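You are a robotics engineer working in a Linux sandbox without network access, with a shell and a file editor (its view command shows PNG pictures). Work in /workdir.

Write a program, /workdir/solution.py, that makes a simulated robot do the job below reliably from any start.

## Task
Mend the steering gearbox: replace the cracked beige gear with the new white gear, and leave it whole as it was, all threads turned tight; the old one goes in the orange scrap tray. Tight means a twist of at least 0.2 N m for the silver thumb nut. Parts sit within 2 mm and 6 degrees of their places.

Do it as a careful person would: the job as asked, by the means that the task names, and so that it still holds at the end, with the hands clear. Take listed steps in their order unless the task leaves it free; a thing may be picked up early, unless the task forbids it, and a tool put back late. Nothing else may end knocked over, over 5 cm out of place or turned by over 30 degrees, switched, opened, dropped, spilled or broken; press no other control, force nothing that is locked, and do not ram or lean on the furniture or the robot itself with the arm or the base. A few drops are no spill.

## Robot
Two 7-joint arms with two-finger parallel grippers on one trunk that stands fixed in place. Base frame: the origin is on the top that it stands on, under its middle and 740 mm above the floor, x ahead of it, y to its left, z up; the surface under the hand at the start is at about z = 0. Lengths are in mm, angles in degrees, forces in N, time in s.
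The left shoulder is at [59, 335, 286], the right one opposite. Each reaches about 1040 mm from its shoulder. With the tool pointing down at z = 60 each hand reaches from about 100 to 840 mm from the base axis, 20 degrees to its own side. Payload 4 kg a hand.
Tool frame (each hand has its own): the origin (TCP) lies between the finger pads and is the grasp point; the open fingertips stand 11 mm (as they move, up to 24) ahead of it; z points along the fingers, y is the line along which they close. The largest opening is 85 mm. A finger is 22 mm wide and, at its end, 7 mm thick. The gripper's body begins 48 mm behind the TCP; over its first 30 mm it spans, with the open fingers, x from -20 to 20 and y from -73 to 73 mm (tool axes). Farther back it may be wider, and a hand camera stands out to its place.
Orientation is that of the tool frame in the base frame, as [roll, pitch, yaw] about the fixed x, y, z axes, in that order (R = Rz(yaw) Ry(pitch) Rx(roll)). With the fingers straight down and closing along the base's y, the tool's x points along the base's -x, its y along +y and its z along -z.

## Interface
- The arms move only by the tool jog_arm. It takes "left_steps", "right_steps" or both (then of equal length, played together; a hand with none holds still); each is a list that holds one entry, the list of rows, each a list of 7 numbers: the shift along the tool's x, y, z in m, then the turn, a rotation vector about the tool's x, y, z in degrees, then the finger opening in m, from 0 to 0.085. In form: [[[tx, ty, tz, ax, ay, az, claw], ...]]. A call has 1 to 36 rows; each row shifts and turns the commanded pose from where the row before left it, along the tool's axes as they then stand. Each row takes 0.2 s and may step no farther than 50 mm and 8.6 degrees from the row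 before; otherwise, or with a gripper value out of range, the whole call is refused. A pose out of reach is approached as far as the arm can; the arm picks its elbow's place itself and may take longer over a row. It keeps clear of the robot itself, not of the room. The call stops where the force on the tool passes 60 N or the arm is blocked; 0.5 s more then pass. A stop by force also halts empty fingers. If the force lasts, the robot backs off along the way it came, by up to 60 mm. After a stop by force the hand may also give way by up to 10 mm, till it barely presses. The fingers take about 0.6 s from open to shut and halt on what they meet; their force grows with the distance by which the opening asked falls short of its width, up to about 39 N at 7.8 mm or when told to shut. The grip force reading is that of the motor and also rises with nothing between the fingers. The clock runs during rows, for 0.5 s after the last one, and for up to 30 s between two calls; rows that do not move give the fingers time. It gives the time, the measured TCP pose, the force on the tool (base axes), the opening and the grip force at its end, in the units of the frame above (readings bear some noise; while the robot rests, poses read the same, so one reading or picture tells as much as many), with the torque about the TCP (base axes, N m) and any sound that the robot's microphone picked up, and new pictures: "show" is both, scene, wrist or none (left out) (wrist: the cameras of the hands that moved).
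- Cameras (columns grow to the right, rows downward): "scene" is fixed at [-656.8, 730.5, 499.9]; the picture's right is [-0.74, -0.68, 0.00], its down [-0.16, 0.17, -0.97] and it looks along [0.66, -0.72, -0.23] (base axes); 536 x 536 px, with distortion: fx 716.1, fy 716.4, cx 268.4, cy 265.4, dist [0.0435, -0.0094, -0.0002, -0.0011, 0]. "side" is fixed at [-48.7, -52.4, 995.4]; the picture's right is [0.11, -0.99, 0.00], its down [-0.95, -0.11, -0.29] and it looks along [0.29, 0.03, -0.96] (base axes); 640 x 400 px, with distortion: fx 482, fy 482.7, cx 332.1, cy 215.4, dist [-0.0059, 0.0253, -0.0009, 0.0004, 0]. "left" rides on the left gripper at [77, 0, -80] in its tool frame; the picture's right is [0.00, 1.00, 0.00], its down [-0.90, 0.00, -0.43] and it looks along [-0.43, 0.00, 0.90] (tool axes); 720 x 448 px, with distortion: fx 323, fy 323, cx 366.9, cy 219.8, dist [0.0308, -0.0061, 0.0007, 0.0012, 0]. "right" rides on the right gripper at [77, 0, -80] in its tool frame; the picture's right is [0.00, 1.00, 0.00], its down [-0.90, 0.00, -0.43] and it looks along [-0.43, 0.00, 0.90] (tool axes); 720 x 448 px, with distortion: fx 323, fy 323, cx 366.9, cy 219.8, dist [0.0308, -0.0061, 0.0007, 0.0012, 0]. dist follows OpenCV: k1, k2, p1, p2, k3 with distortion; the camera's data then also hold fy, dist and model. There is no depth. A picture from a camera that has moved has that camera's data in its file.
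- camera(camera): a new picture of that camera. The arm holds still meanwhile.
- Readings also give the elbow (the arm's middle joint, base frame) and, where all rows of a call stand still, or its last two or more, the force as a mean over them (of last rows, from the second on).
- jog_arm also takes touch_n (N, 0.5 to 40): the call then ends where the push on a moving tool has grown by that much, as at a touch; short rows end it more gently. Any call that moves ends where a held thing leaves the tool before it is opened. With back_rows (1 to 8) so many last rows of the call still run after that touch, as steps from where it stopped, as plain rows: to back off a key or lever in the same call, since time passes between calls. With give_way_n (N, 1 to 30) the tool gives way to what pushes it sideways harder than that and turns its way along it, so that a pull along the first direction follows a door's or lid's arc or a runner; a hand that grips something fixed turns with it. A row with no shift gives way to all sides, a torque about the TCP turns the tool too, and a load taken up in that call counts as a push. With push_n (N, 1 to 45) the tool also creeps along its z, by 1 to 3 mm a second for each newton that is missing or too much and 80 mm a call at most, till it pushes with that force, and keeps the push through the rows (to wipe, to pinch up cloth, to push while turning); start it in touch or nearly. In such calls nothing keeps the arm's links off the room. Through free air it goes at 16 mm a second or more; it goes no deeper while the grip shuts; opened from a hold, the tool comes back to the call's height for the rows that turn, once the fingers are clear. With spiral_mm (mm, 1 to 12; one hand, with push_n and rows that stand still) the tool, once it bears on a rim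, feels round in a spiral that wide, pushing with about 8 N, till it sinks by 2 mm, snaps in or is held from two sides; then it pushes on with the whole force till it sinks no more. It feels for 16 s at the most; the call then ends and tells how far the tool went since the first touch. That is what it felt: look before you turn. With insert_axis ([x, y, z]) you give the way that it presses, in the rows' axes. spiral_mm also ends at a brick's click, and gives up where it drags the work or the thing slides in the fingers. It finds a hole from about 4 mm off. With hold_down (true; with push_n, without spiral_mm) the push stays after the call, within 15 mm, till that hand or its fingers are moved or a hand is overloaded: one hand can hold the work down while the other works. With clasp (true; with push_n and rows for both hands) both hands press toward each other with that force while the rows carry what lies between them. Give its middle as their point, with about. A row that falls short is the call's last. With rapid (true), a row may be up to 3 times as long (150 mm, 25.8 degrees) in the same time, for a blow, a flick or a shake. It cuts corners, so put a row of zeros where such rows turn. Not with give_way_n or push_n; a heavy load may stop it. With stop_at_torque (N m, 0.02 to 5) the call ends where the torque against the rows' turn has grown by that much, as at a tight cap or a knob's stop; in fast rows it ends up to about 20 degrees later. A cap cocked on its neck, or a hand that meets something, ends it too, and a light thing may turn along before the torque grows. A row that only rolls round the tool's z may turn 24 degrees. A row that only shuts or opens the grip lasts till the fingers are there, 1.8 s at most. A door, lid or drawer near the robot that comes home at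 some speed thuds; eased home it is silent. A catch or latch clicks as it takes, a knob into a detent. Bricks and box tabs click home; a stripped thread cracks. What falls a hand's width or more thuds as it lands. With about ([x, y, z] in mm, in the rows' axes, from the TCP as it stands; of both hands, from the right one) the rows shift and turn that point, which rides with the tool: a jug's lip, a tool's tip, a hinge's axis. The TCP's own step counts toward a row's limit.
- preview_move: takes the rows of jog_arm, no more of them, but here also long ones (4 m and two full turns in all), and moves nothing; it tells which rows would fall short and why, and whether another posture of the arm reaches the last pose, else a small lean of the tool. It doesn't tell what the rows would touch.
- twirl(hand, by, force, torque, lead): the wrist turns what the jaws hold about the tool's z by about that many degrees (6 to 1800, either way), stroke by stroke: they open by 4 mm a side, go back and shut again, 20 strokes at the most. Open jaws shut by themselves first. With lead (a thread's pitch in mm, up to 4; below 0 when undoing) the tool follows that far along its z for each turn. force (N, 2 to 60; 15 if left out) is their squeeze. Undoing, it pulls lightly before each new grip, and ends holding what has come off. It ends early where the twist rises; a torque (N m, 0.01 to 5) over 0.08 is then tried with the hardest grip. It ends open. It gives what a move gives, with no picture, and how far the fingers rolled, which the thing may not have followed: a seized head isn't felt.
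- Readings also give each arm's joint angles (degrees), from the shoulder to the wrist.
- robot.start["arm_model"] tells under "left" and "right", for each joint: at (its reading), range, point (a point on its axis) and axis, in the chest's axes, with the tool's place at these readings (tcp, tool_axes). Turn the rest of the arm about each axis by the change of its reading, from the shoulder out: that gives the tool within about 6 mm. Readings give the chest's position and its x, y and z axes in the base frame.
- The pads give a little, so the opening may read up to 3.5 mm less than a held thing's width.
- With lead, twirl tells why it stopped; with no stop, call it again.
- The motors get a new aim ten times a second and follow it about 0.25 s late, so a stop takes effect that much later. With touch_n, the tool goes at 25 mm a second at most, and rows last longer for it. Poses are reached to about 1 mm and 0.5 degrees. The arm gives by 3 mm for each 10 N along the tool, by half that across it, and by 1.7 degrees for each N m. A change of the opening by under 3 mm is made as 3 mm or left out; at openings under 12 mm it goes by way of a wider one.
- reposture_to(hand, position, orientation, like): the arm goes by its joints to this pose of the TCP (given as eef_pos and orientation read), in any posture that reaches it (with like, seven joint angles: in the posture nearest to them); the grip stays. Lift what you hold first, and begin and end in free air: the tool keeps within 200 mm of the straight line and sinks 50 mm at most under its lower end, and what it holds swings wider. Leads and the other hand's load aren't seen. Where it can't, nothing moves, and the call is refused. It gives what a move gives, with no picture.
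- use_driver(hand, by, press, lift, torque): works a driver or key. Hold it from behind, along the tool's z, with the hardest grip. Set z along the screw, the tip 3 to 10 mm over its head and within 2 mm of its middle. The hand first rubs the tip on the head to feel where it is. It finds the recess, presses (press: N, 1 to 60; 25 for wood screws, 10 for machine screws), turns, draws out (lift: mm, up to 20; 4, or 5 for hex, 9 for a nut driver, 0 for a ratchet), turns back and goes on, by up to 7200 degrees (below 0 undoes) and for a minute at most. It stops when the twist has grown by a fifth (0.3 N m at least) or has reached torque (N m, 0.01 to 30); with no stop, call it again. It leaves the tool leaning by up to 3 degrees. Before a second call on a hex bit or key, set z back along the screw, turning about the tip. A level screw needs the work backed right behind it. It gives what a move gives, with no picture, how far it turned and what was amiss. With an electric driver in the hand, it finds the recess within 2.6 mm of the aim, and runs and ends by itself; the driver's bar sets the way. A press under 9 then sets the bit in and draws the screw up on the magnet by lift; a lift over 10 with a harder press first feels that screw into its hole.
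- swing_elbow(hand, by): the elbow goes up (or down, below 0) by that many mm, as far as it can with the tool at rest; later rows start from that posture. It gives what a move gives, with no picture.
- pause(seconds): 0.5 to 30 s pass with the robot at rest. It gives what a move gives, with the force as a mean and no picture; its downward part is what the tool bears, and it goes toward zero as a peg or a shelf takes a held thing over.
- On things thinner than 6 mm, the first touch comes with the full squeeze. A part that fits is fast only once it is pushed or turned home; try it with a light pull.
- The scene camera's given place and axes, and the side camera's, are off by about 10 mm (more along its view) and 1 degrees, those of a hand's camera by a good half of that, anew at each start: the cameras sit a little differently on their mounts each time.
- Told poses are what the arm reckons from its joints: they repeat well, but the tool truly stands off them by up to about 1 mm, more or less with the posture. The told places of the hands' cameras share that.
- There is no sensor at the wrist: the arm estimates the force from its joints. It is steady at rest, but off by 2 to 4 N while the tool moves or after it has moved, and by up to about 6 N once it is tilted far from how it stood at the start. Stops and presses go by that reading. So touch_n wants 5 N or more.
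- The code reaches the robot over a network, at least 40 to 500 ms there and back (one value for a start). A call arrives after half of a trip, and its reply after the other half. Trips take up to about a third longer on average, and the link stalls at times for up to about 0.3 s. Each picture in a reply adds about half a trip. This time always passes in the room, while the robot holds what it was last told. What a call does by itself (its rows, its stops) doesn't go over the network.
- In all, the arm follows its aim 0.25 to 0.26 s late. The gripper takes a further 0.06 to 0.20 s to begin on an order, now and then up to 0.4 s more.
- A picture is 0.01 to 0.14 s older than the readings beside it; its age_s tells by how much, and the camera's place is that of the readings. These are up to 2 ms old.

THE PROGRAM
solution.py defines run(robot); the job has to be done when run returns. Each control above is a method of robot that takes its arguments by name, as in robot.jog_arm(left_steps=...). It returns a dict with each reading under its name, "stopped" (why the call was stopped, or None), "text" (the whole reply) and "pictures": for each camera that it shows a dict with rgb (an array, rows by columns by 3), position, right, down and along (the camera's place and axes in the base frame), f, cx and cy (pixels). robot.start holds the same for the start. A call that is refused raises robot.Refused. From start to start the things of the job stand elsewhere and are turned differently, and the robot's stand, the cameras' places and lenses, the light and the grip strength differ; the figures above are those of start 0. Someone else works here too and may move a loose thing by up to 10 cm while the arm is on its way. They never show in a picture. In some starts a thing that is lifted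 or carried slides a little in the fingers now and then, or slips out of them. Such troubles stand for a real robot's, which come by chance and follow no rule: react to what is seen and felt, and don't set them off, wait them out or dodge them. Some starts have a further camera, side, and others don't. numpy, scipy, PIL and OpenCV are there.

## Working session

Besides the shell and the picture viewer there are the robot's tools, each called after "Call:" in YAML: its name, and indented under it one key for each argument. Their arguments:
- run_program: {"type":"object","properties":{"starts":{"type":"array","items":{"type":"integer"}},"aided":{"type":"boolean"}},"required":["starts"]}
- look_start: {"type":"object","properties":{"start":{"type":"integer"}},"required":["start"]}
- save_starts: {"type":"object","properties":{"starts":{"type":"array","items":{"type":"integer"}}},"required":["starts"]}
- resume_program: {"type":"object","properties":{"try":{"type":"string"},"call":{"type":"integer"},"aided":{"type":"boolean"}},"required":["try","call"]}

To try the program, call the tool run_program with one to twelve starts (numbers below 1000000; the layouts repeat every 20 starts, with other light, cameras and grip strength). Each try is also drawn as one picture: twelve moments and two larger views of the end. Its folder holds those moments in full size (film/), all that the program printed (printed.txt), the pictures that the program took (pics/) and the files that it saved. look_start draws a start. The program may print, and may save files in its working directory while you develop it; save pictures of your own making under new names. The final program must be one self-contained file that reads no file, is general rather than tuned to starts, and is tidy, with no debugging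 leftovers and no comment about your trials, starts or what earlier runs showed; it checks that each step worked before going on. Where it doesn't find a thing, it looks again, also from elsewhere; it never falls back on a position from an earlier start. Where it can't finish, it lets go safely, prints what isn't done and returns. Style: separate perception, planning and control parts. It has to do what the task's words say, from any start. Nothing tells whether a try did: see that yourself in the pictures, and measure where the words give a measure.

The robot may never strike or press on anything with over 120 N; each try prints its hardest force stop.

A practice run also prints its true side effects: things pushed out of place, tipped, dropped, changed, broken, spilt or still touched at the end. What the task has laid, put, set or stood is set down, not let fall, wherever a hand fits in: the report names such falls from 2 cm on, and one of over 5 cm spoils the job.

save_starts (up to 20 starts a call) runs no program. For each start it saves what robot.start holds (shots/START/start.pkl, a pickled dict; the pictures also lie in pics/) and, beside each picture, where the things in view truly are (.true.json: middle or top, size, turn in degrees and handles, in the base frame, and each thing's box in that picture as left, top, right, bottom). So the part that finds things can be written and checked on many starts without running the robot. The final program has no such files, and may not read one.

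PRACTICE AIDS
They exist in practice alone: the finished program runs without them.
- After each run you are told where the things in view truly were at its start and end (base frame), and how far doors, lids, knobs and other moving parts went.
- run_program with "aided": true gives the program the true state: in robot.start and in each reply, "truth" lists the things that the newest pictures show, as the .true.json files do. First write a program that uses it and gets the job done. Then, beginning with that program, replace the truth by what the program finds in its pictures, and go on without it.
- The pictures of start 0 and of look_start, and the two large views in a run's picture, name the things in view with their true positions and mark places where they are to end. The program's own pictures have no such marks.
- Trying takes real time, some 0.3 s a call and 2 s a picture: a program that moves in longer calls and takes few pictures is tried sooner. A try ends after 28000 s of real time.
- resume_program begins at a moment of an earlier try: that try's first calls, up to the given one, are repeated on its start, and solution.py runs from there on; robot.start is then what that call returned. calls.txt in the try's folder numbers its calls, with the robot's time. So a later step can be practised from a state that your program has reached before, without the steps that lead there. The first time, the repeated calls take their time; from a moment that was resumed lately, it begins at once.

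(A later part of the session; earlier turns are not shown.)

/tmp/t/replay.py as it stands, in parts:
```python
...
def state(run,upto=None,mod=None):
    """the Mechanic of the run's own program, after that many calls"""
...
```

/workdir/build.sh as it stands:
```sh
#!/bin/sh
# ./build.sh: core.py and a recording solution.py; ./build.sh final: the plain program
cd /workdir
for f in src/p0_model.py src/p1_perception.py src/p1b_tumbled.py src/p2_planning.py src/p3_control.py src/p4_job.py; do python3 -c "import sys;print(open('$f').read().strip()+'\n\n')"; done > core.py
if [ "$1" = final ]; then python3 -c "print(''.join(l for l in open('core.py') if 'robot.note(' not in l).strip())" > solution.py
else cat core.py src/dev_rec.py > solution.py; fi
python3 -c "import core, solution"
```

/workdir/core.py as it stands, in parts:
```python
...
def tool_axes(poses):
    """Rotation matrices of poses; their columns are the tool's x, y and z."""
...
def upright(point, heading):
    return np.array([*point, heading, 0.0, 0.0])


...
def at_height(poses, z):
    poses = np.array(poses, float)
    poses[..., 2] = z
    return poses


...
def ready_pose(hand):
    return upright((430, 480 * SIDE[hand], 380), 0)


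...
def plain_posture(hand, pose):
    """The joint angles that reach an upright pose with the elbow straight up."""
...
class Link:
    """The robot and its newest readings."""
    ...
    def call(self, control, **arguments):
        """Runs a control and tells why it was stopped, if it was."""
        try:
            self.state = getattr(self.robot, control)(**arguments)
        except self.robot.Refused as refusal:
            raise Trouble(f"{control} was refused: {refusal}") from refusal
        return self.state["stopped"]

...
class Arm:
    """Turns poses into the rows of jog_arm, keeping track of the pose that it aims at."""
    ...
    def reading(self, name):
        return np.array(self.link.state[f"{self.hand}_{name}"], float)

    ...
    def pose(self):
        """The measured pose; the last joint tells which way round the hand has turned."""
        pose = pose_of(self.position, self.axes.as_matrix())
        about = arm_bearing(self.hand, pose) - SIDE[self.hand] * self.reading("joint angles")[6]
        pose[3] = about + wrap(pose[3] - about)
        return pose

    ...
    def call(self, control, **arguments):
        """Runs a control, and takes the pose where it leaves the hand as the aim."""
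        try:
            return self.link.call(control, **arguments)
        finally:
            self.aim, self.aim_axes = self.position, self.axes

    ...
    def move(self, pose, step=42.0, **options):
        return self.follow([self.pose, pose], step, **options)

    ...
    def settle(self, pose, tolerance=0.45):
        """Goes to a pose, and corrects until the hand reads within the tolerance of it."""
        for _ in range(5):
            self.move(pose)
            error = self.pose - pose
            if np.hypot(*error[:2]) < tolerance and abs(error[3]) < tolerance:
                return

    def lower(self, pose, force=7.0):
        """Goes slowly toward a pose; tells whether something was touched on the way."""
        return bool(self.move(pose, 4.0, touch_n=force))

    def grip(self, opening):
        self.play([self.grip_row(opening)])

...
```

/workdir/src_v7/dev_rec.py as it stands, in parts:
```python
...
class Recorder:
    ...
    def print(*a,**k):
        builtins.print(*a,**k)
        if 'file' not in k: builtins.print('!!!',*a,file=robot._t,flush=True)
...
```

View /workdir/runs/023_start129/film.png

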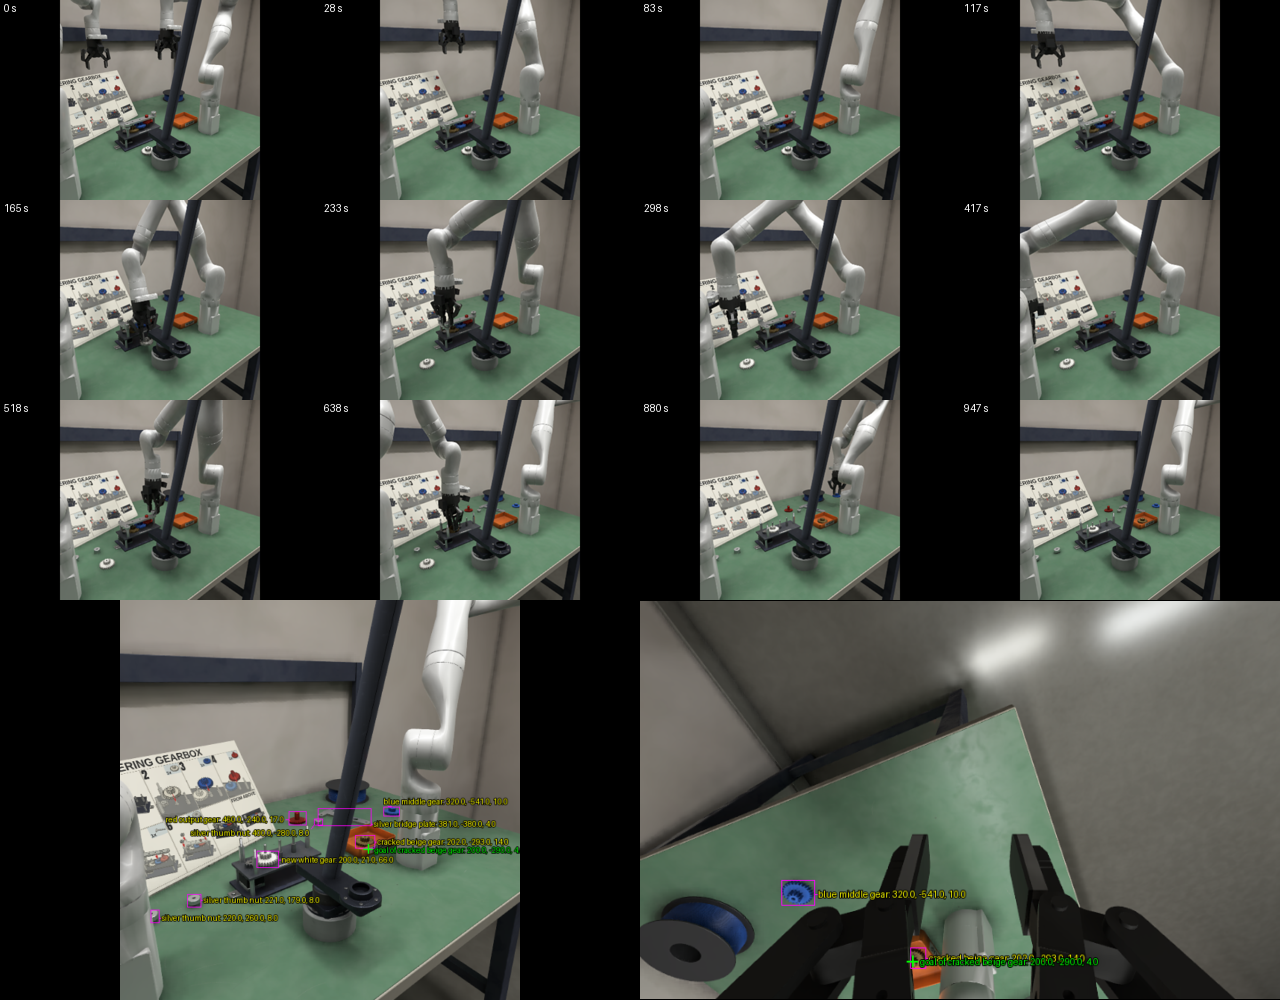

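```bash
cd /workdir; grep -n "reposture_to" runs/0{19,20,21,22}_*/trace.txt | grep -v ":#[12] " | cut -c1-140 | head -20; grep -n camera runs/023_start129/calls.txt | awk '{printf "%s ", $1}' | sed 's/[0-9]*://g'; echo; sed -n 325,375p runs/023_start129/calls.txt | awk '{printf "%s/%s/%s ", $1,$2,substr($4,1,1)}'
cat > /tmp/t/qd.py <<'E'
import sys,re,glob,numpy as np
# drift of the first joint from the arm's bearing, per run
for f in sorted(glob.glob('/workdir/runs/02[012]_*/trace.txt')):
    out={}
    for l in open(f):
        m=re.match(r'#(\d+) \d+ ([lr]) n\d+ .*?p\[(.*?)\] o\[(.*?)\].* q\[(.*?)\]',l)
        if not m: continue
        h=m[2]; p=np.array(eval(m[3])); q=eval(m[5]); s=1 if h=='l' else -1
        b=np.degrees(np.arctan2(p[1]-330*s,p[0]-60)); out.setdefault(h,[]).append((q[0]+s*b,q[0]))
    print(f.split('/')[-2],{h:(np.round([min(a for a,_ in v),max(a for a,_ in v)]).astype(int).tolist(),min(a for _,a in v),max(a for _,a in v)) for h,v in out.items()})
E
python3 /tmp/t/qd.py
```

```text
runs/019_start40/trace.txt:5:#4 reposture_to {'hand': 'right', 'position': [430.0, -480.0, 380.0], 'orientation': [180.0, 0.0, 0.0], 'like':
runs/019_start40/trace.txt:381:#343 reposture_to {'hand': 'right', 'position': [430.0, -480.0, 380.0], 'orientation': [180.0, 0.0, 0.0], 'li
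runs/019_start40/trace.txt:408:#365 reposture_to {'hand': 'right', 'position': [430.0, -480.0, 380.0], 'orientation': [180.0, 0.0, 0.0], 'li
runs/019_start43/trace.txt:5:#4 reposture_to {'hand': 'right', 'position': [430.0, -480.0, 380.0], 'orientation': [180.0, 0.0, 0.0], 'like':
runs/019_start43/trace.txt:54:#53 reposture_to {'hand': 'left', 'position': [430.0, 480.0, 380.0], 'orientation': [180.0, 0.0, 0.0], 'like':
runs/019_start43/trace.txt:667:#596 reposture_to {'hand': 'right', 'position': [430.0, -480.0, 380.0], 'orientation': [180.0, 0.0, 0.0], 'li
runs/019_start44/trace.txt:5:#4 reposture_to {'hand': 'right', 'position': [430.0, -480.0, 380.0], 'orientation': [180.0, 0.0, 0.0], 'like':
runs/019_start44/trace.txt:620:#548 reposture_to {'hand': 'right', 'position': [430.0, -480.0, 380.0], 'orientation': [180.0, 0.0, 0.0], 'li
runs/019_start44/trace.txt:1097:#959 reposture_to {'hand': 'right', 'position': [430.0, -480.0, 380.0], 'orientation': [180.0, 0.0, 0.0], 'l
runs/019_start47/trace.txt:5:#4 reposture_to {'hand': 'right', 'position': [430.0, -480.0, 380.0], 'orientation': [180.0, 0.0, 0.0], 'like':
runs/019_start47/trace.txt:275:#256 reposture_to {'hand': 'right', 'position': [430.0, -480.0, 380.0], 'orientation': [180.0, 0.0, 0.0], 'li
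runs/019_start47/trace.txt:490:#433 reposture_to {'hand': 'right', 'position': [430.0, -480.0, 380.0], 'orientation': [180.0, 0.0, 0.0], 'li
runs/020_start100/trace.txt:5:#4 reposture_to {'hand': 'right', 'position': [430.0, -480.0, 380.0], 'orientation': [180.0, 0.0, 0.0], 'like'
runs/020_start101/trace.txt:5:#4 reposture_to {'hand': 'right', 'position': [430.0, -480.0, 380.0], 'orientation': [180.0, 0.0, 0.0], 'like'
runs/020_start102/trace.txt:5:#4 reposture_to {'hand': 'right', 'position': [430.0, -480.0, 380.0], 'orientation': [180.0, 0.0, 0.0], 'like'
runs/020_start103/trace.txt:5:#4 reposture_to {'hand': 'right', 'position': [430.0, -480.0, 380.0], 'orientation': [180.0, 0.0, 0.0], 'like'
runs/020_start103/trace.txt:54:#53 reposture_to {'hand': 'left', 'position': [430.0, 480.0, 380.0], 'orientation': [180.0, 0.0, 0.0], 'like'
runs/020_start104/trace.txt:5:#4 reposture_to {'hand': 'right', 'position': [430.0, -480.0, 380.0], 'orientation': [180.0, 0.0, 0.0], 'like'
runs/020_start104/trace.txt:678:#613 reposture_to {'hand': 'right', 'position': [430.0, -480.0, 380.0], 'orientation': [180.0, 0.0, 0.0], 'l
runs/020_start105/trace.txt:5:#4 reposture_to {'hand': 'right', 'position': [430.0, -480.0, 380.0], 'orientation': [180.0, 0.0, 0.0], 'like'
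5 7 9 11 13 15 23 25 27 29 31 36 38 40 42 44 47 49 51 53 56 74 128 183 233 247 250 263 266 281 287 298 305 310 323 331 335 350 352 367 369 386 388 402 404 424 425 442 444 458 459 476 478 494 496 509 
325/696.1/j 326/697.0/j 327/697.8/j 328/701.2/j 329/702.2/j 330/703.4/j 331/703.5/c 332/704.9/j 333/710.1/j 334/711.4/j 335/711.5/c 336/712.6/j 337/713.4/j 338/714.9/j 339/715.7/j 340/716.5/j 341/717.7/j 342/719.8/j 343/720.6/j 344/722.6/j 345/725.9/j 346/727.4/j 347/729.3/j 348/730.5/j 349/732.1/j 350/732.2/c 351/734.0/j 352/734.1/c 353/735.2/j 354/736.1/j 355/736.9/j 356/738.3/j 357/739.1/j 358/740.4/j 359/742.4/j 360/743.2/j 361/745.2/j 362/748.4/j 363/749.9/j 364/751.5/j 365/752.5/j 366/754.0/j 367/754.1/c 368/755.0/j 369/755.1/c 370/756.3/j 371/757.7/j 372/759.3/j 373/760.1/j 374/760.9/j 375/761.7/j 020_start100 {'l': ([-30, 40], -74, 74), 'r': ([-59, 62], -151, 121)}
020_start101 {'l': ([-83, 80], -110, 90), 'r': ([-42, 31], -113, 68)}
020_start102 {'l': ([-83, 70], -76, 100), 'r': ([-28, 32], -97, 61)}
020_start103 {'l': ([-149, 55], -112, 66), 'r': ([-59, 46], -145, 123)}
020_start104 {'l': ([-24, 39], -83, 72), 'r': ([-86, 76], -82, 79)}
020_start105 {'l': ([-140, 83], -129, 96), 'r': ([-22, 32], -90, 69)}
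020_start106 {'l': ([-122, 39], -130, 67), 'r': ([-75, 147], -146, 128)}
020_start107 {'l': ([-31, 39], -78, 73), 'r': ([-60, 62], -119, 121)}
020_start108 {'l': ([-148, 48], -111, 65), 'r': ([-78, 46], -100, 123)}
020_start109 {'l': ([-30, 39], -75, 72), 'r': ([-61, 62], -110, 121)}
020_start110 {'l': ([-83, 94], -92, 96), 'r': ([-22, 32], -90, 69)}
020_start111 {'l': ([-57, 38], -69, 66), 'r': ([-79, 153], -99, 131)}
021_start112 {'l': ([-29, 40], -74, 75), 'r': ([-59, 62], -109, 121)}
021_start113 {'l': ([-148, 40], -111, 29), 'r': ([-78, 30], -97, 70)}
021_start114 {'l': ([-31, 39], -75, 74), 'r': ([-62, 62], -122, 121)}
021_start115 {'l': ([-31, 41], -75, 74), 'r': ([-60, 61], -117, 120)}
021_start116 {'l': ([-30, 41], -75, 75), 'r': ([-61, 110], -110, 122)}
021_start117 {'l': ([-30, 39], -75, 74), 'r': ([-63, 61], -115, 120)}
021_start118 {'l': ([-23, 40], -72, 72), 'r': ([-86, 60], -123, 79)}
021_start119 {'l': ([-31, 39], -78, 74), 'r': ([-62, 61], -110, 120)}
021_start120 {'l': ([-31, 41], -75, 73), 'r': ([-61, 62], -113, 121)}
021_start121 {'l': ([-82, 97], -95, 89), 'r': ([-42, 31], -116, 68)}
021_start122 {'l': ([-82, 70], -75, 99), 'r': ([-29, 31], -101, 62)}
021_start123 {'l': ([-149, 40], -111, 29), 'r': ([-39, 29], -97, 70)}
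022_start124 {'l': ([-23, 39], -86, 73), 'r': ([-83, 76], -82, 79)}
022_start125 {'l': ([-82, 83], -91, 90), 'r': ([-21, 32], -88, 67)}
022_start126 {'l': ([-56, 38], -155, 61), 'r': ([-75, 53], -95, 128)}
022_start128 {'l': ([-149, 40], -111, 67), 'r': ([-47, 46], -147, 123)}
022_start131 {'l': ([-56, 92], -90, 91), 'r': ([-69, 59], -110, 131)}
022_start132 {'l': ([-31, 39], -74, 72), 'r': ([-61, 62], -124, 121)}
022_start133 {'l': ([-148, 39], -111, 61), 'r': ([-46, 46], -134, 123)}
022_start136 {'l': ([-31, 39], -75, 72), 'r': ([-61, 62], -156, 121)}
022_start142 {'l': ([-80, 94], -74, 112), 'r': ([-28, 32], -99, 61)}
022_start143 {'l': ([-148, 39], -111, 74), 'r': ([-78, 46], -145, 123)}
022_start148 {'l': ([-148, 46], -111, 67), 'r': ([-77, 46], -146, 123)}
022_start153 {'l': ([-147, 39], -111, 68), 'r': ([-47, 45], -146, 122)}
```

```bash
cd /workdir; sed -n 369,404p runs/023_start129/calls.txt | awk '{printf "%s/%s/%s ", $1,$2,substr($4,1,1)}'; echo; grep -h -B2 -A1 "reposture_to" runs/0{19,20,21,22}_*/trace.txt | grep -A3 -B0 "^#[0-9][0-9][0-9] .*q\[" | sed 's/F\[.*\] Tz[-0-9.]* //; s/.position.*like.//' | cut -c1-170 | grep -B1 reposture | grep -v "^--" | sed 's/\([0-9]\)\.[0-9]*/\1/g' | head -50; cat mk.sh; cat src/dev_resume.py
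```

```text
369/755.1/c 370/756.3/j 371/757.7/j 372/759.3/j 373/760.1/j 374/760.9/j 375/761.7/j 376/762.6/j 377/763.6/j 378/765.6/j 379/766.4/j 380/768.6/j 381/771.7/j 382/773.2/j 383/775.0/j 384/776.0/j 385/777.5/j 386/777.6/c 387/778.5/j 388/778.7/c 389/779.8/j 390/781.4/j 391/782.8/j 392/783.6/j 393/784.6/j 394/786.7/j 395/787.5/j 396/789.5/j 397/792.8/j 398/794.2/j 399/796.0/j 400/797.0/j 401/798.6/j 402/798.7/c 403/799.7/j 404/799.8/c 
#342 908 r n4  p[343,-579,380] o[0,14,58] w38 q[90,-33,82,88,44,105,55]  
#343 reposture_to {'hand': 'right', : [-22, 11, 0, 79, 0, 88, 22]} 
#364 955 r n6  p[251,-247,380] o[-0,13,30] w25 q[15,-4,-9,99,1,99,6]  
#365 reposture_to {'hand': 'right', : [-22, 11, 0, 79, 0, 88, 22]} 
#595 1216 r n7  p[319,-418,380] o[0,-0,-13] w25 q[87,-37,56,100,31,101,-44]  
#596 reposture_to {'hand': 'right', : [-22, 11, 0, 79, 0, 88, 22]} 
#547 1335 r n2  p[355,-608,360] o[0,-0,-57] w38 q[-176,-34,-89,81,-35,97,23]  
#548 reposture_to {'hand': 'right', : [-22, 11, 0, 79, 0, 88, 22]} 
#958 2323 r n5  p[267,-237,380] o[0,0,119] w34 q[-60,32,-127,102,25,98,52]  
#959 reposture_to {'hand': 'right', : [-22, 11, 0, 79, 0, 88, 22]} 
#255 584 r n4  p[375,-510,380] o[-0,13,71] w37 q[96,-26,85,90,38,99,61]  
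#256 reposture_to {'hand': 'right', : [-22, 11, 0, 79, 0, 88, 22]} 
#432 905 r n4  p[282,-118,379] o[0,13,139] w24 q[-15,24,-101,94,34,99,54]  
#433 reposture_to {'hand': 'right', : [-22, 11, 0, 79, 0, 88, 22]} 
#612 1203 r n5  p[268,-238,379] o[-0,0,117] w36 q[-62,31,-127,102,25,97,52]  
#613 reposture_to {'hand': 'right', : [-22, 11, 0, 79, 0, 88, 22]} 
#351 676 l n6  p[300,282,380] o[0,-0,-82] w30 q[-98,17,-126,100,13,89,54]  
#352 reposture_to {'hand': 'left', : [-22, 11, 0, 79, 0, 88, 22]} 
#379 762 r n7  p[318,-479,379] o[-0,-0,54] w16 q[51,-13,67,97,12,88,70]  
#380 reposture_to {'hand': 'right', : [-22, 11, 0, 79, 0, 88, 22]} 
#375 942 r n7  p[300,-497,380] o[0,-0,46] w25 q[70,11,122,97,-10,89,99]  
#376 reposture_to {'hand': 'right', : [-22, 11, 0, 79, 0, 88, 22]} 
#619 1497 r n5  p[267,-237,380] o[-0,-0,120] w34 q[-62,32,-127,102,25,97,54]  
#620 reposture_to {'hand': 'right', : [-22, 11, 0, 79, 0, 88, 22]} 
#608 1270 r n5  p[268,-238,379] o[-0,-0,121] w34 q[-59,33,-127,102,26,98,52]  
#609 reposture_to {'hand': 'right', : [-22, 11, 0, 79, 0, 88, 22]} 
#!/bin/bash
cat devlib.py $1 > solution.py


def _run(robot):
    d=_pickle.load(open('/workdir/state.pkl','rb')); m=Mechanic(robot)
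    for h,(e,o) in d['mounts'].items(): m.cameras[h].mount.error=e; m.cameras[h].offsets=o
    m.gearbox={h:Place(*p) for h,p in d['gearbox'].items()}; m.hand=d['hand']; box=m.gearbox[m.hand]
    m.overviews=[View(p,m.cameras[h].mount,p['position']-g) for p,h,g in d['views']]
    for t in m.things:
        p,t.seated,t.hand,t.rise=d['things'][t.name]; m.put(t,p and Place(*p))
    m.planner.solids['gearbox']=gearbox_solids(box,False); m.map_unknown(); m.rests={h:rest_pose(h,box.foot) for h in HANDS}
    for h in HANDS: m.planner.solids[h]=m.arms[h].solids()
    m.arm.opening=0; pose=m.arm.pose; pose[4:]=0; seat=m.bridge.seat(box); seat.foot[2]=pose[2]-24.8
    m.bridge.kind=replace(BRIDGE,grip_turns=(180*round((pose[3]-box.yaw)/180),))
    m.held,m.hold=m.bridge,Hold.of(m.bridge.kind,seat,pose,44)
    m.planner.solids['rail']=rail_solids(box.foot[0]+BENCH_DEPTH)
    for p in back_lookouts(box):
        m.travel(m.hand,p); m.overviews.append(m.look())
    m.map_unknown()
    for st in m.steps():
        if st[0].split()[0] in('drop','recover'):
            if not m.persist(*st): print('FAILED',st[0]); break
```

```bash
cd /workdir; ./build.sh; cat > /tmp/t/x1.py <<'E'
def run(robot):
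    link=Link(robot); a=Arm(link,'right'); a.opening=0; l=Arm(link,'left')
    show=lambda t:print(t,a.pose.round(),a.reading('joint angles').round(),'elbow',a.reading('elbow').round(),a.width,round(link.state['t']))
    show('now'); print('left',l.pose.round(),l.reading('joint angles').round())
    for h in ('right',):
        print([ (j['range']) for j in robot.start['arm_model'][h]['joints']] if 'arm_model' in robot.start and 'joints' in robot.start['arm_model'][h] else robot.start.get('arm_model'))
    def rp(pose,like=True):
        o=Rotation.from_matrix(tool_axes(pose)).as_euler('xyz',degrees=True).tolist()
        try: a.call('reposture_to',hand='right',position=pose[:3].tolist(),orientation=o,**({'like':list(map(float,plain_posture('right',pose)))} if like else {})); show('ok'); return True
        except Trouble as e: print(pose,e); return False
    rp(ready_pose('right'))
    for by in (60,60,60):
        try:
            a.call('swing_elbow',hand='right',by=by); show('swing'); print(link.state['text'][:200])
        except Trouble as e: print(e)
    rp(ready_pose('right'))
E
cat core.py /tmp/t/x1.py | grep -v "robot.note(" > solution.py
```

```text
(no output)
```

Call:
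resume_program:
  try: "runs/023_start129"
  call: 380

```text
start 129: the program ran to its end; ended at 770 s after 5 calls; force stops 0; side effects: sg middle is still touched; picture: runs/024_start129/film.png
truly, at the start (base frame, mm): new white gear middle [93.0, 14.0, 10.0], turned 3.0 degrees; blue middle gear middle [200.0, -17.0, 76.0], turned -90.0 degrees; red output gear middle [200.0, -54.0, 93.0], turned -90.0 degrees; silver bridge plate middle [200.0, -15.0, 96.0], turned -90.0 degrees; silver thumb nut middle [168.0, 62.0, 108.0], turned -90.0 degrees; silver thumb nut middle [232.0, 62.0, 108.0], turned -90.0 degrees; silver thumb nut middle [200.0, -94.0, 108.0], turned -90.0 degrees; cracked beige gear middle [200.0, 21.0, 66.0], turned -90.0 degrees; scrap top [200.0, -290.0, 4.0], turned -90.0 degrees; gearbox leaflet middle [458.0, 87.0, 133.0], turned -72.0 degrees; orange scrap tray middle [200.0, -290.0, 15.0], turned -90.0 degrees; motor pinion middle [200.0, 58.0, 61.0], turned to 0.0 degrees (shut 0.0, open 360.0); blue filament spool middle [540.0, -530.0, 28.0], turned 180.0 degrees
truly, at the end (base frame, mm): new white gear middle [200.0, 21.0, 66.0], turned -35.0 degrees; blue middle gear middle [319.0, -540.0, 357.0], turned 142.0 degrees; red output gear middle [460.0, -240.0, 17.0], turned -65.0 degrees; silver bridge plate middle [381.0, -380.0, 4.0], turned -165.0 degrees; silver thumb nut middle [221.0, 179.0, 8.0], turned 38.0 degrees; silver thumb nut middle [220.0, 260.0, 8.0], turned 40.0 degrees; silver thumb nut middle [400.0, -280.0, 8.0], turned -32.0 degrees; cracked beige gear middle [202.0, -293.0, 14.0], turned -38.0 degrees; scrap top [200.0, -290.0, 4.0], turned -90.0 degrees; blue filament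 spool middle [540.0, -530.0, 28.0], turned 180.0 degrees
truly, parts that move: motor pinion turns from 0 (shut) to 360 (open) degrees: 0 at the start, 0 to 0 on the way, 0 at the end
0], [-175.0, 175.0], [2.0, 145.0], [-175.0, 175.0], [-117.0, 117.0], [-175.0, 175.0]], 'point': [[60.0, 330.0, -128.3], [62.2, 334.9, 0.0], [184.3, 288.3, 164.9], [300.1, 230.9, 331.1], [459.9, 96.9, 327.7], [542.9, 31.2, 325.4], [542.9, 31.2, 158.0]], 'axis': [[0.0, 0.0, -1.0], [0.4017, 0.9158, 0.0], [0.5686, -0.2494, 0.7839], [0.6045, 0.773, -0.1926], [0.7849, -0.6193, -0.0219], [0.6195, 0.785, 0.0017], [0.001, 0.0013, -1.0]], 'slides': [False, False, False, False, False, False, False], 'tcp': [543.1, 31.4, 15.9], 'tool_axes': [[-1.0, -0.0008, -0.001], [-0.0008, 1.0, 0.0013], [0.001, 0.0013, -1.0]]}, 'right': {'at': [110.26, -32.63, 65.03, 103.03, 29.28, 91.83, 131.86], 'range': [[-175.0, 175.0], [-126.0, 126.0], [-175.0, 175.0], [2.0, 145.0], [-175.0, 175.0], [-117.0, 117.0], [-175.0, 175.0]], 'point': [[60.0, -330.0, -128.3], [65.0, -328.1, 0.0], [110.3, -432.4, 177.2], [145.4, -535.1, 357.5], [280.1, -376.3, 367.3], [350.6, -297.2, 370.7], [350.4, -297.1, 203.2]], 'axis': [[0.0, 0.0, 1.0], [-0.9381, -0.3463, 0.0], [-0.1868, 0.5058, -0.8422], [-0.6605, 0.57, 0.4888], [-0.6665, -0.7449, -0.032], [-0.7452, 0.6668, 0.0], [-0.0001, -0.0001, 1.0]], 'slides': [False, False, False, False, False, False, False], 'tcp': [350.5, -297.1, 61.2], 'tool_axes': [[-1.0, -0.0006, -0.0001], [-0.0006, 1.0, 0.0001], [0.0001, 0.0001, -1.0]]}}
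[ 430. -480.  380.    0.    0.    0.] reposture_to was refused: it found no way there; nothing moved
swing [ 319. -540.  380.  -30.   -0.   -0.] [ 65.  -6. 100.  92.   6.  87.   5.] elbow [  57. -367.  705.] 25.5 768
t: 768.1
left_eef_pos: [-99.6, 717.4, 335.4]
left_orientation: [179.6, -0.1, 112.2]
left_ft_force: [1.3, 0.1, 4.0]
left_wrist_torque: [-0.07, 0.26, 0.01]
left_gripper_width: 38.4
left_grip_force: 0.0

swing [ 319. -540.  380.  -30.   -0.   -0.] [ 65.  -6. 100.  92.   6.  87.   5.] elbow [  57. -367.  705.] 25.5 769
t: 769.0
left_eef_pos: [-99.6, 717.4, 335.4]
left_orientation: [179.6, -0.1, 112.2]
left_ft_force: [1.2, 0.0, 4.1]
left_wrist_torque: [-0.06, 0.24, 0.0]
left_gripper_width: 38.4
left_grip_force: 0.1
l
swing [ 319. -540.  380.  -30.   -0.   -0.] [ 65.  -6. 100.  92.   6.  87.   5.] elbow [  57. -367.  705.] 25.5 770
t: 769.9
left_eef_pos: [-99.6, 717.4, 335.4]
left_orientation: [179.6, -0.1, 112.2]
left_ft_force: [1.2, 0.1, 4.1]
left_wrist_torque: [-0.07, 0.24, 0.0]
left_gripper_width: 38.4
left_grip_force: 0.1
l
[ 430. -480.  380.    0.    0.    0.] reposture_to was refused: it found no way there; nothing moved
```

```bash
cd /workdir; cat > /tmp/t/x1.py <<'E'
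def run(robot):
    link=Link(robot); a=Arm(link,'right'); a.opening=0; l=Arm(link,'left')
    show=lambda t:print(t,a.pose.round().astype(int),a.reading('joint angles').round().astype(int),a.width,round(link.state['t']))
    show('now')
    def rp(pose,like=True):
        o=Rotation.from_matrix(tool_axes(pose)).as_euler('xyz',degrees=True).tolist()
        try: a.call('reposture_to',hand='right',position=pose[:3].tolist(),orientation=o,**({'like':list(map(float,plain_posture('right',pose)))} if like else {})); show('ok'); return True
        except Trouble as e: print('no',pose[:4],like); return False
    for p in [(430,-480,380,-30),(430,-480,330,0),(380,-480,380,0),(480,-480,380,0),(430,-400,380,0),(430,-560,380,0),(400,-600,380,-30),(430,-330,380,0),(319,-540,380,-30),(300,-700,380,-60)]:
        if rp(upright(p[:3],p[3])): break
    rp(ready_pose('right'))
E
cat core.py /tmp/t/x1.py | grep -v "robot.note(" > solution.py
```

```text
(no output)
```

Call:
resume_program:
  try: "runs/023_start129"
  call: 380

```text
start 129: the program ran to its end; ended at 768 s after 11 calls; force stops 0; side effects: sg middle is still touched; picture: runs/025_start129/film.png
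truly, at the start (base frame, mm): new white gear middle [93.0, 14.0, 10.0], turned 3.0 degrees; blue middle gear middle [200.0, -17.0, 76.0], turned -90.0 degrees; red output gear middle [200.0, -54.0, 93.0], turned -90.0 degrees; silver bridge plate middle [200.0, -15.0, 96.0], turned -90.0 degrees; silver thumb nut middle [168.0, 62.0, 108.0], turned -90.0 degrees; silver thumb nut middle [232.0, 62.0, 108.0], turned -90.0 degrees; silver thumb nut middle [200.0, -94.0, 108.0], turned -90.0 degrees; cracked beige gear middle [200.0, 21.0, 66.0], turned -90.0 degrees; scrap top [200.0, -290.0, 4.0], turned -90.0 degrees; gearbox leaflet middle [458.0, 87.0, 133.0], turned -72.0 degrees; orange scrap tray middle [200.0, -290.0, 15.0], turned -90.0 degrees; motor pinion middle [200.0, 58.0, 61.0], turned to 0.0 degrees (shut 0.0, open 360.0); blue filament spool middle [540.0, -530.0, 28.0], turned 180.0 degrees
truly, at the end (base frame, mm): new white gear middle [200.0, 21.0, 66.0], turned -35.0 degrees; blue middle gear middle [319.0, -541.0, 358.0], turned 142.0 degrees; red output gear middle [460.0, -240.0, 17.0], turned -65.0 degrees; silver bridge plate middle [381.0, -380.0, 4.0], turned -165.0 degrees; silver thumb nut middle [221.0, 179.0, 8.0], turned 38.0 degrees; silver thumb nut middle [220.0, 260.0, 8.0], turned 40.0 degrees; silver thumb nut middle [400.0, -280.0, 8.0], turned -32.0 degrees; cracked beige gear middle [202.0, -293.0, 14.0], turned -38.0 degrees; scrap top [200.0, -290.0, 4.0], turned -90.0 degrees; blue filament spool middle [540.0, -530.0, 28.0], turned 180.0 degrees
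truly, parts that move: motor pinion turns from 0 (shut) to 360 (open) degrees: 0 at the start, 0 to 0 on the way, 0 at the end
now [ 319 -540  380  -30    0    0] [ 65  -6 100  92   6  87   5] 25.5 767
no [ 430. -480.  380.  -30.] True
no [ 430. -480.  330.    0.] True
no [ 380. -480.  380.    0.] True
no [ 480. -480.  380.    0.] True
no [ 430. -400.  380.    0.] True
no [ 430. -560.  380.    0.] True
no [ 400. -600.  380.  -30.] True
no [ 430. -330.  380.    0.] True
no [ 319. -540.  380.  -30.] True
no [ 300. -700.  380.  -60.] True
no [ 430. -480.  380.    0.] True
```

```bash
cd /workdir; cat > /tmp/t/x1.py <<'E'
def run(robot):
    link=Link(robot); a=Arm(link,'right'); a.opening=0; l=Arm(link,'left')
    show=lambda t:print(t,a.pose.round().astype(int),a.reading('joint angles').round().astype(int),a.width,round(link.state['t']))
    show('now')
    def rp(pose,like=True):
        o=Rotation.from_matrix(tool_axes(pose)).as_euler('xyz',degrees=True).tolist()
        if like is True: like=plain_posture('right',pose)
        try: a.call('reposture_to',hand='right',position=pose[:3].tolist(),orientation=o,**({'like':list(map(float,like))} if like is not None else {})); show('ok'); return True
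        except Trouble as e: print('no',pose[:4],like is not None and np.round(like)); return False
    R=ready_pose('right')
    q=a.reading('joint angles'); P=np.array(plain_posture('right',R))
    for like in (P+0.3*(q-P),P+0.6*(q-P),q,None):
        if rp(R,like): break
    if not rp(R):
        a.move(R); show('moved'); rp(R) or rp(upright((430,-400,380),0))
    a.move(upright((430,-480,300),0)); show('low'); rp(R)
E
cat core.py /tmp/t/x1.py | grep -v "robot.note(" > solution.py
```

```text
(no output)
```

Call:
resume_program:
  try: "runs/023_start129"
  call: 380

```text
start 129: the program ran to its end; ended at 772 s after 10 calls; force stops 0; side effects: sg middle is still touched; picture: runs/026_start129/film.png
truly, at the start (base frame, mm): new white gear middle [93.0, 14.0, 10.0], turned 3.0 degrees; blue middle gear middle [200.0, -17.0, 76.0], turned -90.0 degrees; red output gear middle [200.0, -54.0, 93.0], turned -90.0 degrees; silver bridge plate middle [200.0, -15.0, 96.0], turned -90.0 degrees; silver thumb nut middle [168.0, 62.0, 108.0], turned -90.0 degrees; silver thumb nut middle [232.0, 62.0, 108.0], turned -90.0 degrees; silver thumb nut middle [200.0, -94.0, 108.0], turned -90.0 degrees; cracked beige gear middle [200.0, 21.0, 66.0], turned -90.0 degrees; scrap top [200.0, -290.0, 4.0], turned -90.0 degrees; gearbox leaflet middle [458.0, 87.0, 133.0], turned -72.0 degrees; orange scrap tray middle [200.0, -290.0, 15.0], turned -90.0 degrees; motor pinion middle [200.0, 58.0, 61.0], turned to 0.0 degrees (shut 0.0, open 360.0); blue filament spool middle [540.0, -530.0, 28.0], turned 180.0 degrees
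truly, at the end (base frame, mm): new white gear middle [200.0, 21.0, 66.0], turned -35.0 degrees; blue middle gear middle [430.0, -480.0, 276.0], turned 172.0 degrees; red output gear middle [460.0, -240.0, 17.0], turned -65.0 degrees; silver bridge plate middle [381.0, -380.0, 4.0], turned -165.0 degrees; silver thumb nut middle [221.0, 179.0, 8.0], turned 38.0 degrees; silver thumb nut middle [220.0, 260.0, 8.0], turned 40.0 degrees; silver thumb nut middle [400.0, -280.0, 8.0], turned -32.0 degrees; cracked beige gear middle [202.0, -293.0, 14.0], turned -38.0 degrees; scrap top [200.0, -290.0, 4.0], turned -90.0 degrees; blue filament spool middle [540.0, -530.0, 28.0], turned 180.0 degrees; orange scrap tray middle [200.0, -290.0, 15.0], turned -90.0 degrees
truly, parts that move: motor pinion turns from 0 (shut) to 360 (open) degrees: 0 at the start, 0 to 0 on the way, 0 at the end
now [ 319 -540  380  -30    0    0] [ 65  -6 100  92   6  87   5] 25.5 767
no [ 430. -480.  380.    0.] [ 4.  7. 30. 83.  2. 88. 17.]
no [ 430. -480.  380.    0.] [30.  1. 60. 87.  3. 88. 12.]
no [ 430. -480.  380.    0.] [ 65.  -6. 100.  92.   6.  87.   5.]
ok [ 430 -480  380    0    0    0] [105 -26 100  81  25  94  -2] 25.5 770
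no [ 430. -480.  380.    0.] [-22.  12.   0.  80.   0.  88.  22.]
moved [ 430 -480  380    0    0    0] [105 -26 100  81  25  94  -2] 25.5 771
no [ 430. -480.  380.    0.] [-22.  12.   0.  80.   0.  88.  22.]
no [ 430. -400.  380.    0.] [-11.   9.   0.  84.   0.  88.  11.]
low [ 430 -480  299    0    1    0] [104 -29 102  95  28  80  -6] 25.5 772
no [ 430. -480.  380.    0.] [-22.  12.   0.  80.   0.  88.  22.]
```

```bash
cd /workdir; cat > /tmp/t/x1.py <<'E'
def run(robot):
    link=Link(robot); a=Arm(link,'right'); a.opening=0; l=Arm(link,'left')
    I=lambda v:str(np.round(v).astype(int).tolist()).replace(' ','')
    show=lambda t:print(t,I(a.pose[:4]),I(a.reading('joint angles')),a.width)
    show('now')
    def rp(pose,like=True):
        o=Rotation.from_matrix(tool_axes(pose)).as_euler('xyz',degrees=True).tolist()
        if like is True: like=plain_posture('right',pose)
        try: a.call('reposture_to',hand='right',position=pose[:3].tolist(),orientation=o,**({'like':list(map(float,like))} if like is not None else {})); show('ok'); return True
        except Trouble as e: print('no',I(pose[:4]),like is not None and I(like)); return False
    R=ready_pose('right'); here=a.pose
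    # put the gear down first
    a.move(at_height(here,50)); a.lower(at_height(here,25)); a.grip(38); a.move(here); show('empty')
    rp(R)
    a.move(at_height(a.pose,380)); a.move(here); a.move(at_height(here,60)); a.settle(at_height(here,33.5)); a.grip(0); a.move(here); show('holding')
    rp(R)
    rp(R)
    rp(upright((430,-400,380),0))
E
cat core.py /tmp/t/x1.py | grep -v "robot.note(" > solution.py
```

```text
(no output)
```

Call:
resume_program:
  try: "runs/023_start129"
  call: 380

```text
start 129: the program ran to its end; ended at 793 s after 14 calls; force stops 0; side effects: sg middle is still touched; picture: runs/027_start129/film.png
truly, at the start (base frame, mm): new white gear middle [93.0, 14.0, 10.0], turned 3.0 degrees; blue middle gear middle [200.0, -17.0, 76.0], turned -90.0 degrees; red output gear middle [200.0, -54.0, 93.0], turned -90.0 degrees; silver bridge plate middle [200.0, -15.0, 96.0], turned -90.0 degrees; silver thumb nut middle [168.0, 62.0, 108.0], turned -90.0 degrees; silver thumb nut middle [232.0, 62.0, 108.0], turned -90.0 degrees; silver thumb nut middle [200.0, -94.0, 108.0], turned -90.0 degrees; cracked beige gear middle [200.0, 21.0, 66.0], turned -90.0 degrees; scrap top [200.0, -290.0, 4.0], turned -90.0 degrees; gearbox leaflet middle [458.0, 87.0, 133.0], turned -72.0 degrees; orange scrap tray middle [200.0, -290.0, 15.0], turned -90.0 degrees; motor pinion middle [200.0, 58.0, 61.0], turned to 0.0 degrees (shut 0.0, open 360.0); blue filament spool middle [540.0, -530.0, 28.0], turned 180.0 degrees
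truly, at the end (base frame, mm): new white gear middle [200.0, 21.0, 66.0], turned -35.0 degrees; blue middle gear middle [429.0, -400.0, 356.0], turned 172.0 degrees; red output gear middle [460.0, -240.0, 17.0], turned -65.0 degrees; silver bridge plate middle [381.0, -380.0, 4.0], turned -165.0 degrees; silver thumb nut middle [221.0, 179.0, 8.0], turned 38.0 degrees; silver thumb nut middle [220.0, 260.0, 8.0], turned 40.0 degrees; silver thumb nut middle [400.0, -280.0, 8.0], turned -32.0 degrees; cracked beige gear middle [202.0, -293.0, 14.0], turned -38.0 degrees; scrap top [200.0, -290.0, 4.0], turned -90.0 degrees; blue filament spool middle [540.0, -530.0, 28.0], turned 180.0 degrees
truly, parts that move: motor pinion turns from 0 (shut) to 360 (open) degrees: 0 at the start, 0 to 0 on the way, 0 at the end
now [319,-540,380,-30] [65,-6,100,92,6,87,5] 25.5
empty [319,-540,381,-30] [64,-5,100,92,5,87,6] 38.4
ok [430,-481,380,0] [-20,12,2,80,0,89,22] 38.4
holding [318,-539,380,-30] [-29,2,10,91,0,87,10] 25.5
ok [430,-480,380,0] [-20,12,2,80,0,89,23] 25.5
ok [430,-480,380,0] [-20,12,2,80,0,89,23] 25.5
ok [430,-399,380,0] [-12,9,-2,84,0,88,10] 25.5
```

```bash
cd /workdir; grep -h -A8 "^#3\(76\|80\) reposture_to" runs/02[012]_*/trace.txt | grep "in hand\|reposture" | cut -c1-60; cat > /tmp/t/x1.py <<'E'
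def run(robot):
    link=Link(robot); a=Arm(link,'right'); a.opening=0; l=Arm(link,'left')
    I=lambda v:str(np.round(v).astype(int).tolist()).replace(' ','')
    show=lambda t:print(t,I(a.pose[:4]),I(a.reading('joint angles')),a.width)
    show('now')
    def rp(pose,like=True):
        o=Rotation.from_matrix(tool_axes(pose)).as_euler('xyz',degrees=True).tolist()
        if like is True: like=plain_posture('right',pose)
        try: a.call('reposture_to',hand='right',position=pose[:3].tolist(),orientation=o,**({'like':list(map(float,like))} if like is not None else {})); show('ok'); return True
        except Trouble as e: print('no',I(pose[:4]),like is not None and I(like)); return False
    R=ready_pose('right'); here=a.pose; q=a.reading('joint angles')
    rp(here,q)
    for h in (-60,30,60):
        p=here.copy(); p[3]=h; a.move(p); show('turned')
        if rp(R): break
    else:
        a.move(here); a.move(at_height(here,50)); a.lower(at_height(here,25)); a.grip(38); a.settle(at_height(here,33.5)); a.grip(0); a.move(here); show('regripped')
        rp(R)
    for like in (q,(-130,-6,-100,92,-6,87,5),(100,-20,140,92,6,87,5)):
        rp(here,like); rp(R)
E
cat core.py /tmp/t/x1.py | grep -v "robot.note(" > solution.py
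```

```text
#380 reposture_to {'hand': 'right', 'position': [430.0, -480
    in hand red gear 0.38 [ 0.55 -0.07] 0.0
#376 reposture_to {'hand': 'right', 'position': [430.0, -480
    in hand blue gear 0.57 [-2.93 -0.23] 0.0
```

Call:
resume_program:
  try: "runs/023_start129"
  call: 380

```text
start 129: the program ran to its end; ended at 783 s after 13 calls; force stops 0; side effects: sg middle is still touched; picture: runs/028_start129/film.png
truly, at the start (base frame, mm): new white gear middle [93.0, 14.0, 10.0], turned 3.0 degrees; blue middle gear middle [200.0, -17.0, 76.0], turned -90.0 degrees; red output gear middle [200.0, -54.0, 93.0], turned -90.0 degrees; silver bridge plate middle [200.0, -15.0, 96.0], turned -90.0 degrees; silver thumb nut middle [168.0, 62.0, 108.0], turned -90.0 degrees; silver thumb nut middle [232.0, 62.0, 108.0], turned -90.0 degrees; silver thumb nut middle [200.0, -94.0, 108.0], turned -90.0 degrees; cracked beige gear middle [200.0, 21.0, 66.0], turned -90.0 degrees; scrap top [200.0, -290.0, 4.0], turned -90.0 degrees; gearbox leaflet middle [458.0, 87.0, 133.0], turned -72.0 degrees; orange scrap tray middle [200.0, -290.0, 15.0], turned -90.0 degrees; motor pinion middle [200.0, 58.0, 61.0], turned to 0.0 degrees (shut 0.0, open 360.0); blue filament spool middle [540.0, -530.0, 28.0], turned 180.0 degrees
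truly, at the end (base frame, mm): new white gear middle [200.0, 21.0, 66.0], turned -35.0 degrees; blue middle gear middle [429.0, -480.0, 356.0], turned 172.0 degrees; red output gear middle [460.0, -240.0, 17.0], turned -65.0 degrees; silver bridge plate middle [381.0, -380.0, 4.0], turned -165.0 degrees; silver thumb nut middle [221.0, 179.0, 8.0], turned 38.0 degrees; silver thumb nut middle [220.0, 260.0, 8.0], turned 40.0 degrees; silver thumb nut middle [400.0, -280.0, 8.0], turned -32.0 degrees; cracked beige gear middle [202.0, -293.0, 14.0], turned -38.0 degrees; scrap top [200.0, -290.0, 4.0], turned -90.0 degrees; blue filament spool middle [540.0, -530.0, 28.0], turned 180.0 degrees
truly, parts that move: motor pinion turns from 0 (shut) to 360 (open) degrees: 0 at the start, 0 to 0 on the way, 0 at the end
now [319,-540,380,-30] [65,-6,100,92,6,87,5] 25.5
ok [319,-540,380,-30] [64,-7,97,92,7,87,3] 25.5
turned [319,-540,382,-60] [67,-4,104,92,4,87,-24] 25.5
no [430,-480,380,0] [-22,12,0,80,0,88,22]
turned [320,-540,380,30] [67,-22,81,92,21,91,43] 25.5
no [430,-480,380,0] [-22,12,0,80,0,88,22]
turned [319,-540,380,60] [72,-30,74,92,29,96,64] 25.5
ok [430,-480,380,0] [-20,12,2,80,0,88,23] 25.5
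no [319,-540,380,-30] [65,-6,100,92,6,87,5]
ok [430,-480,380,0] [-20,12,2,80,0,88,23] 25.5
no [319,-540,380,-30] [-130,-6,-100,92,-6,87,5]
ok [430,-480,380,0] [-20,12,2,80,0,88,23] 25.5
no [319,-540,380,-30] [100,-20,140,92,6,87,5]
ok [430,-480,380,0] [-20,12,2,80,0,88,23] 25.5
```

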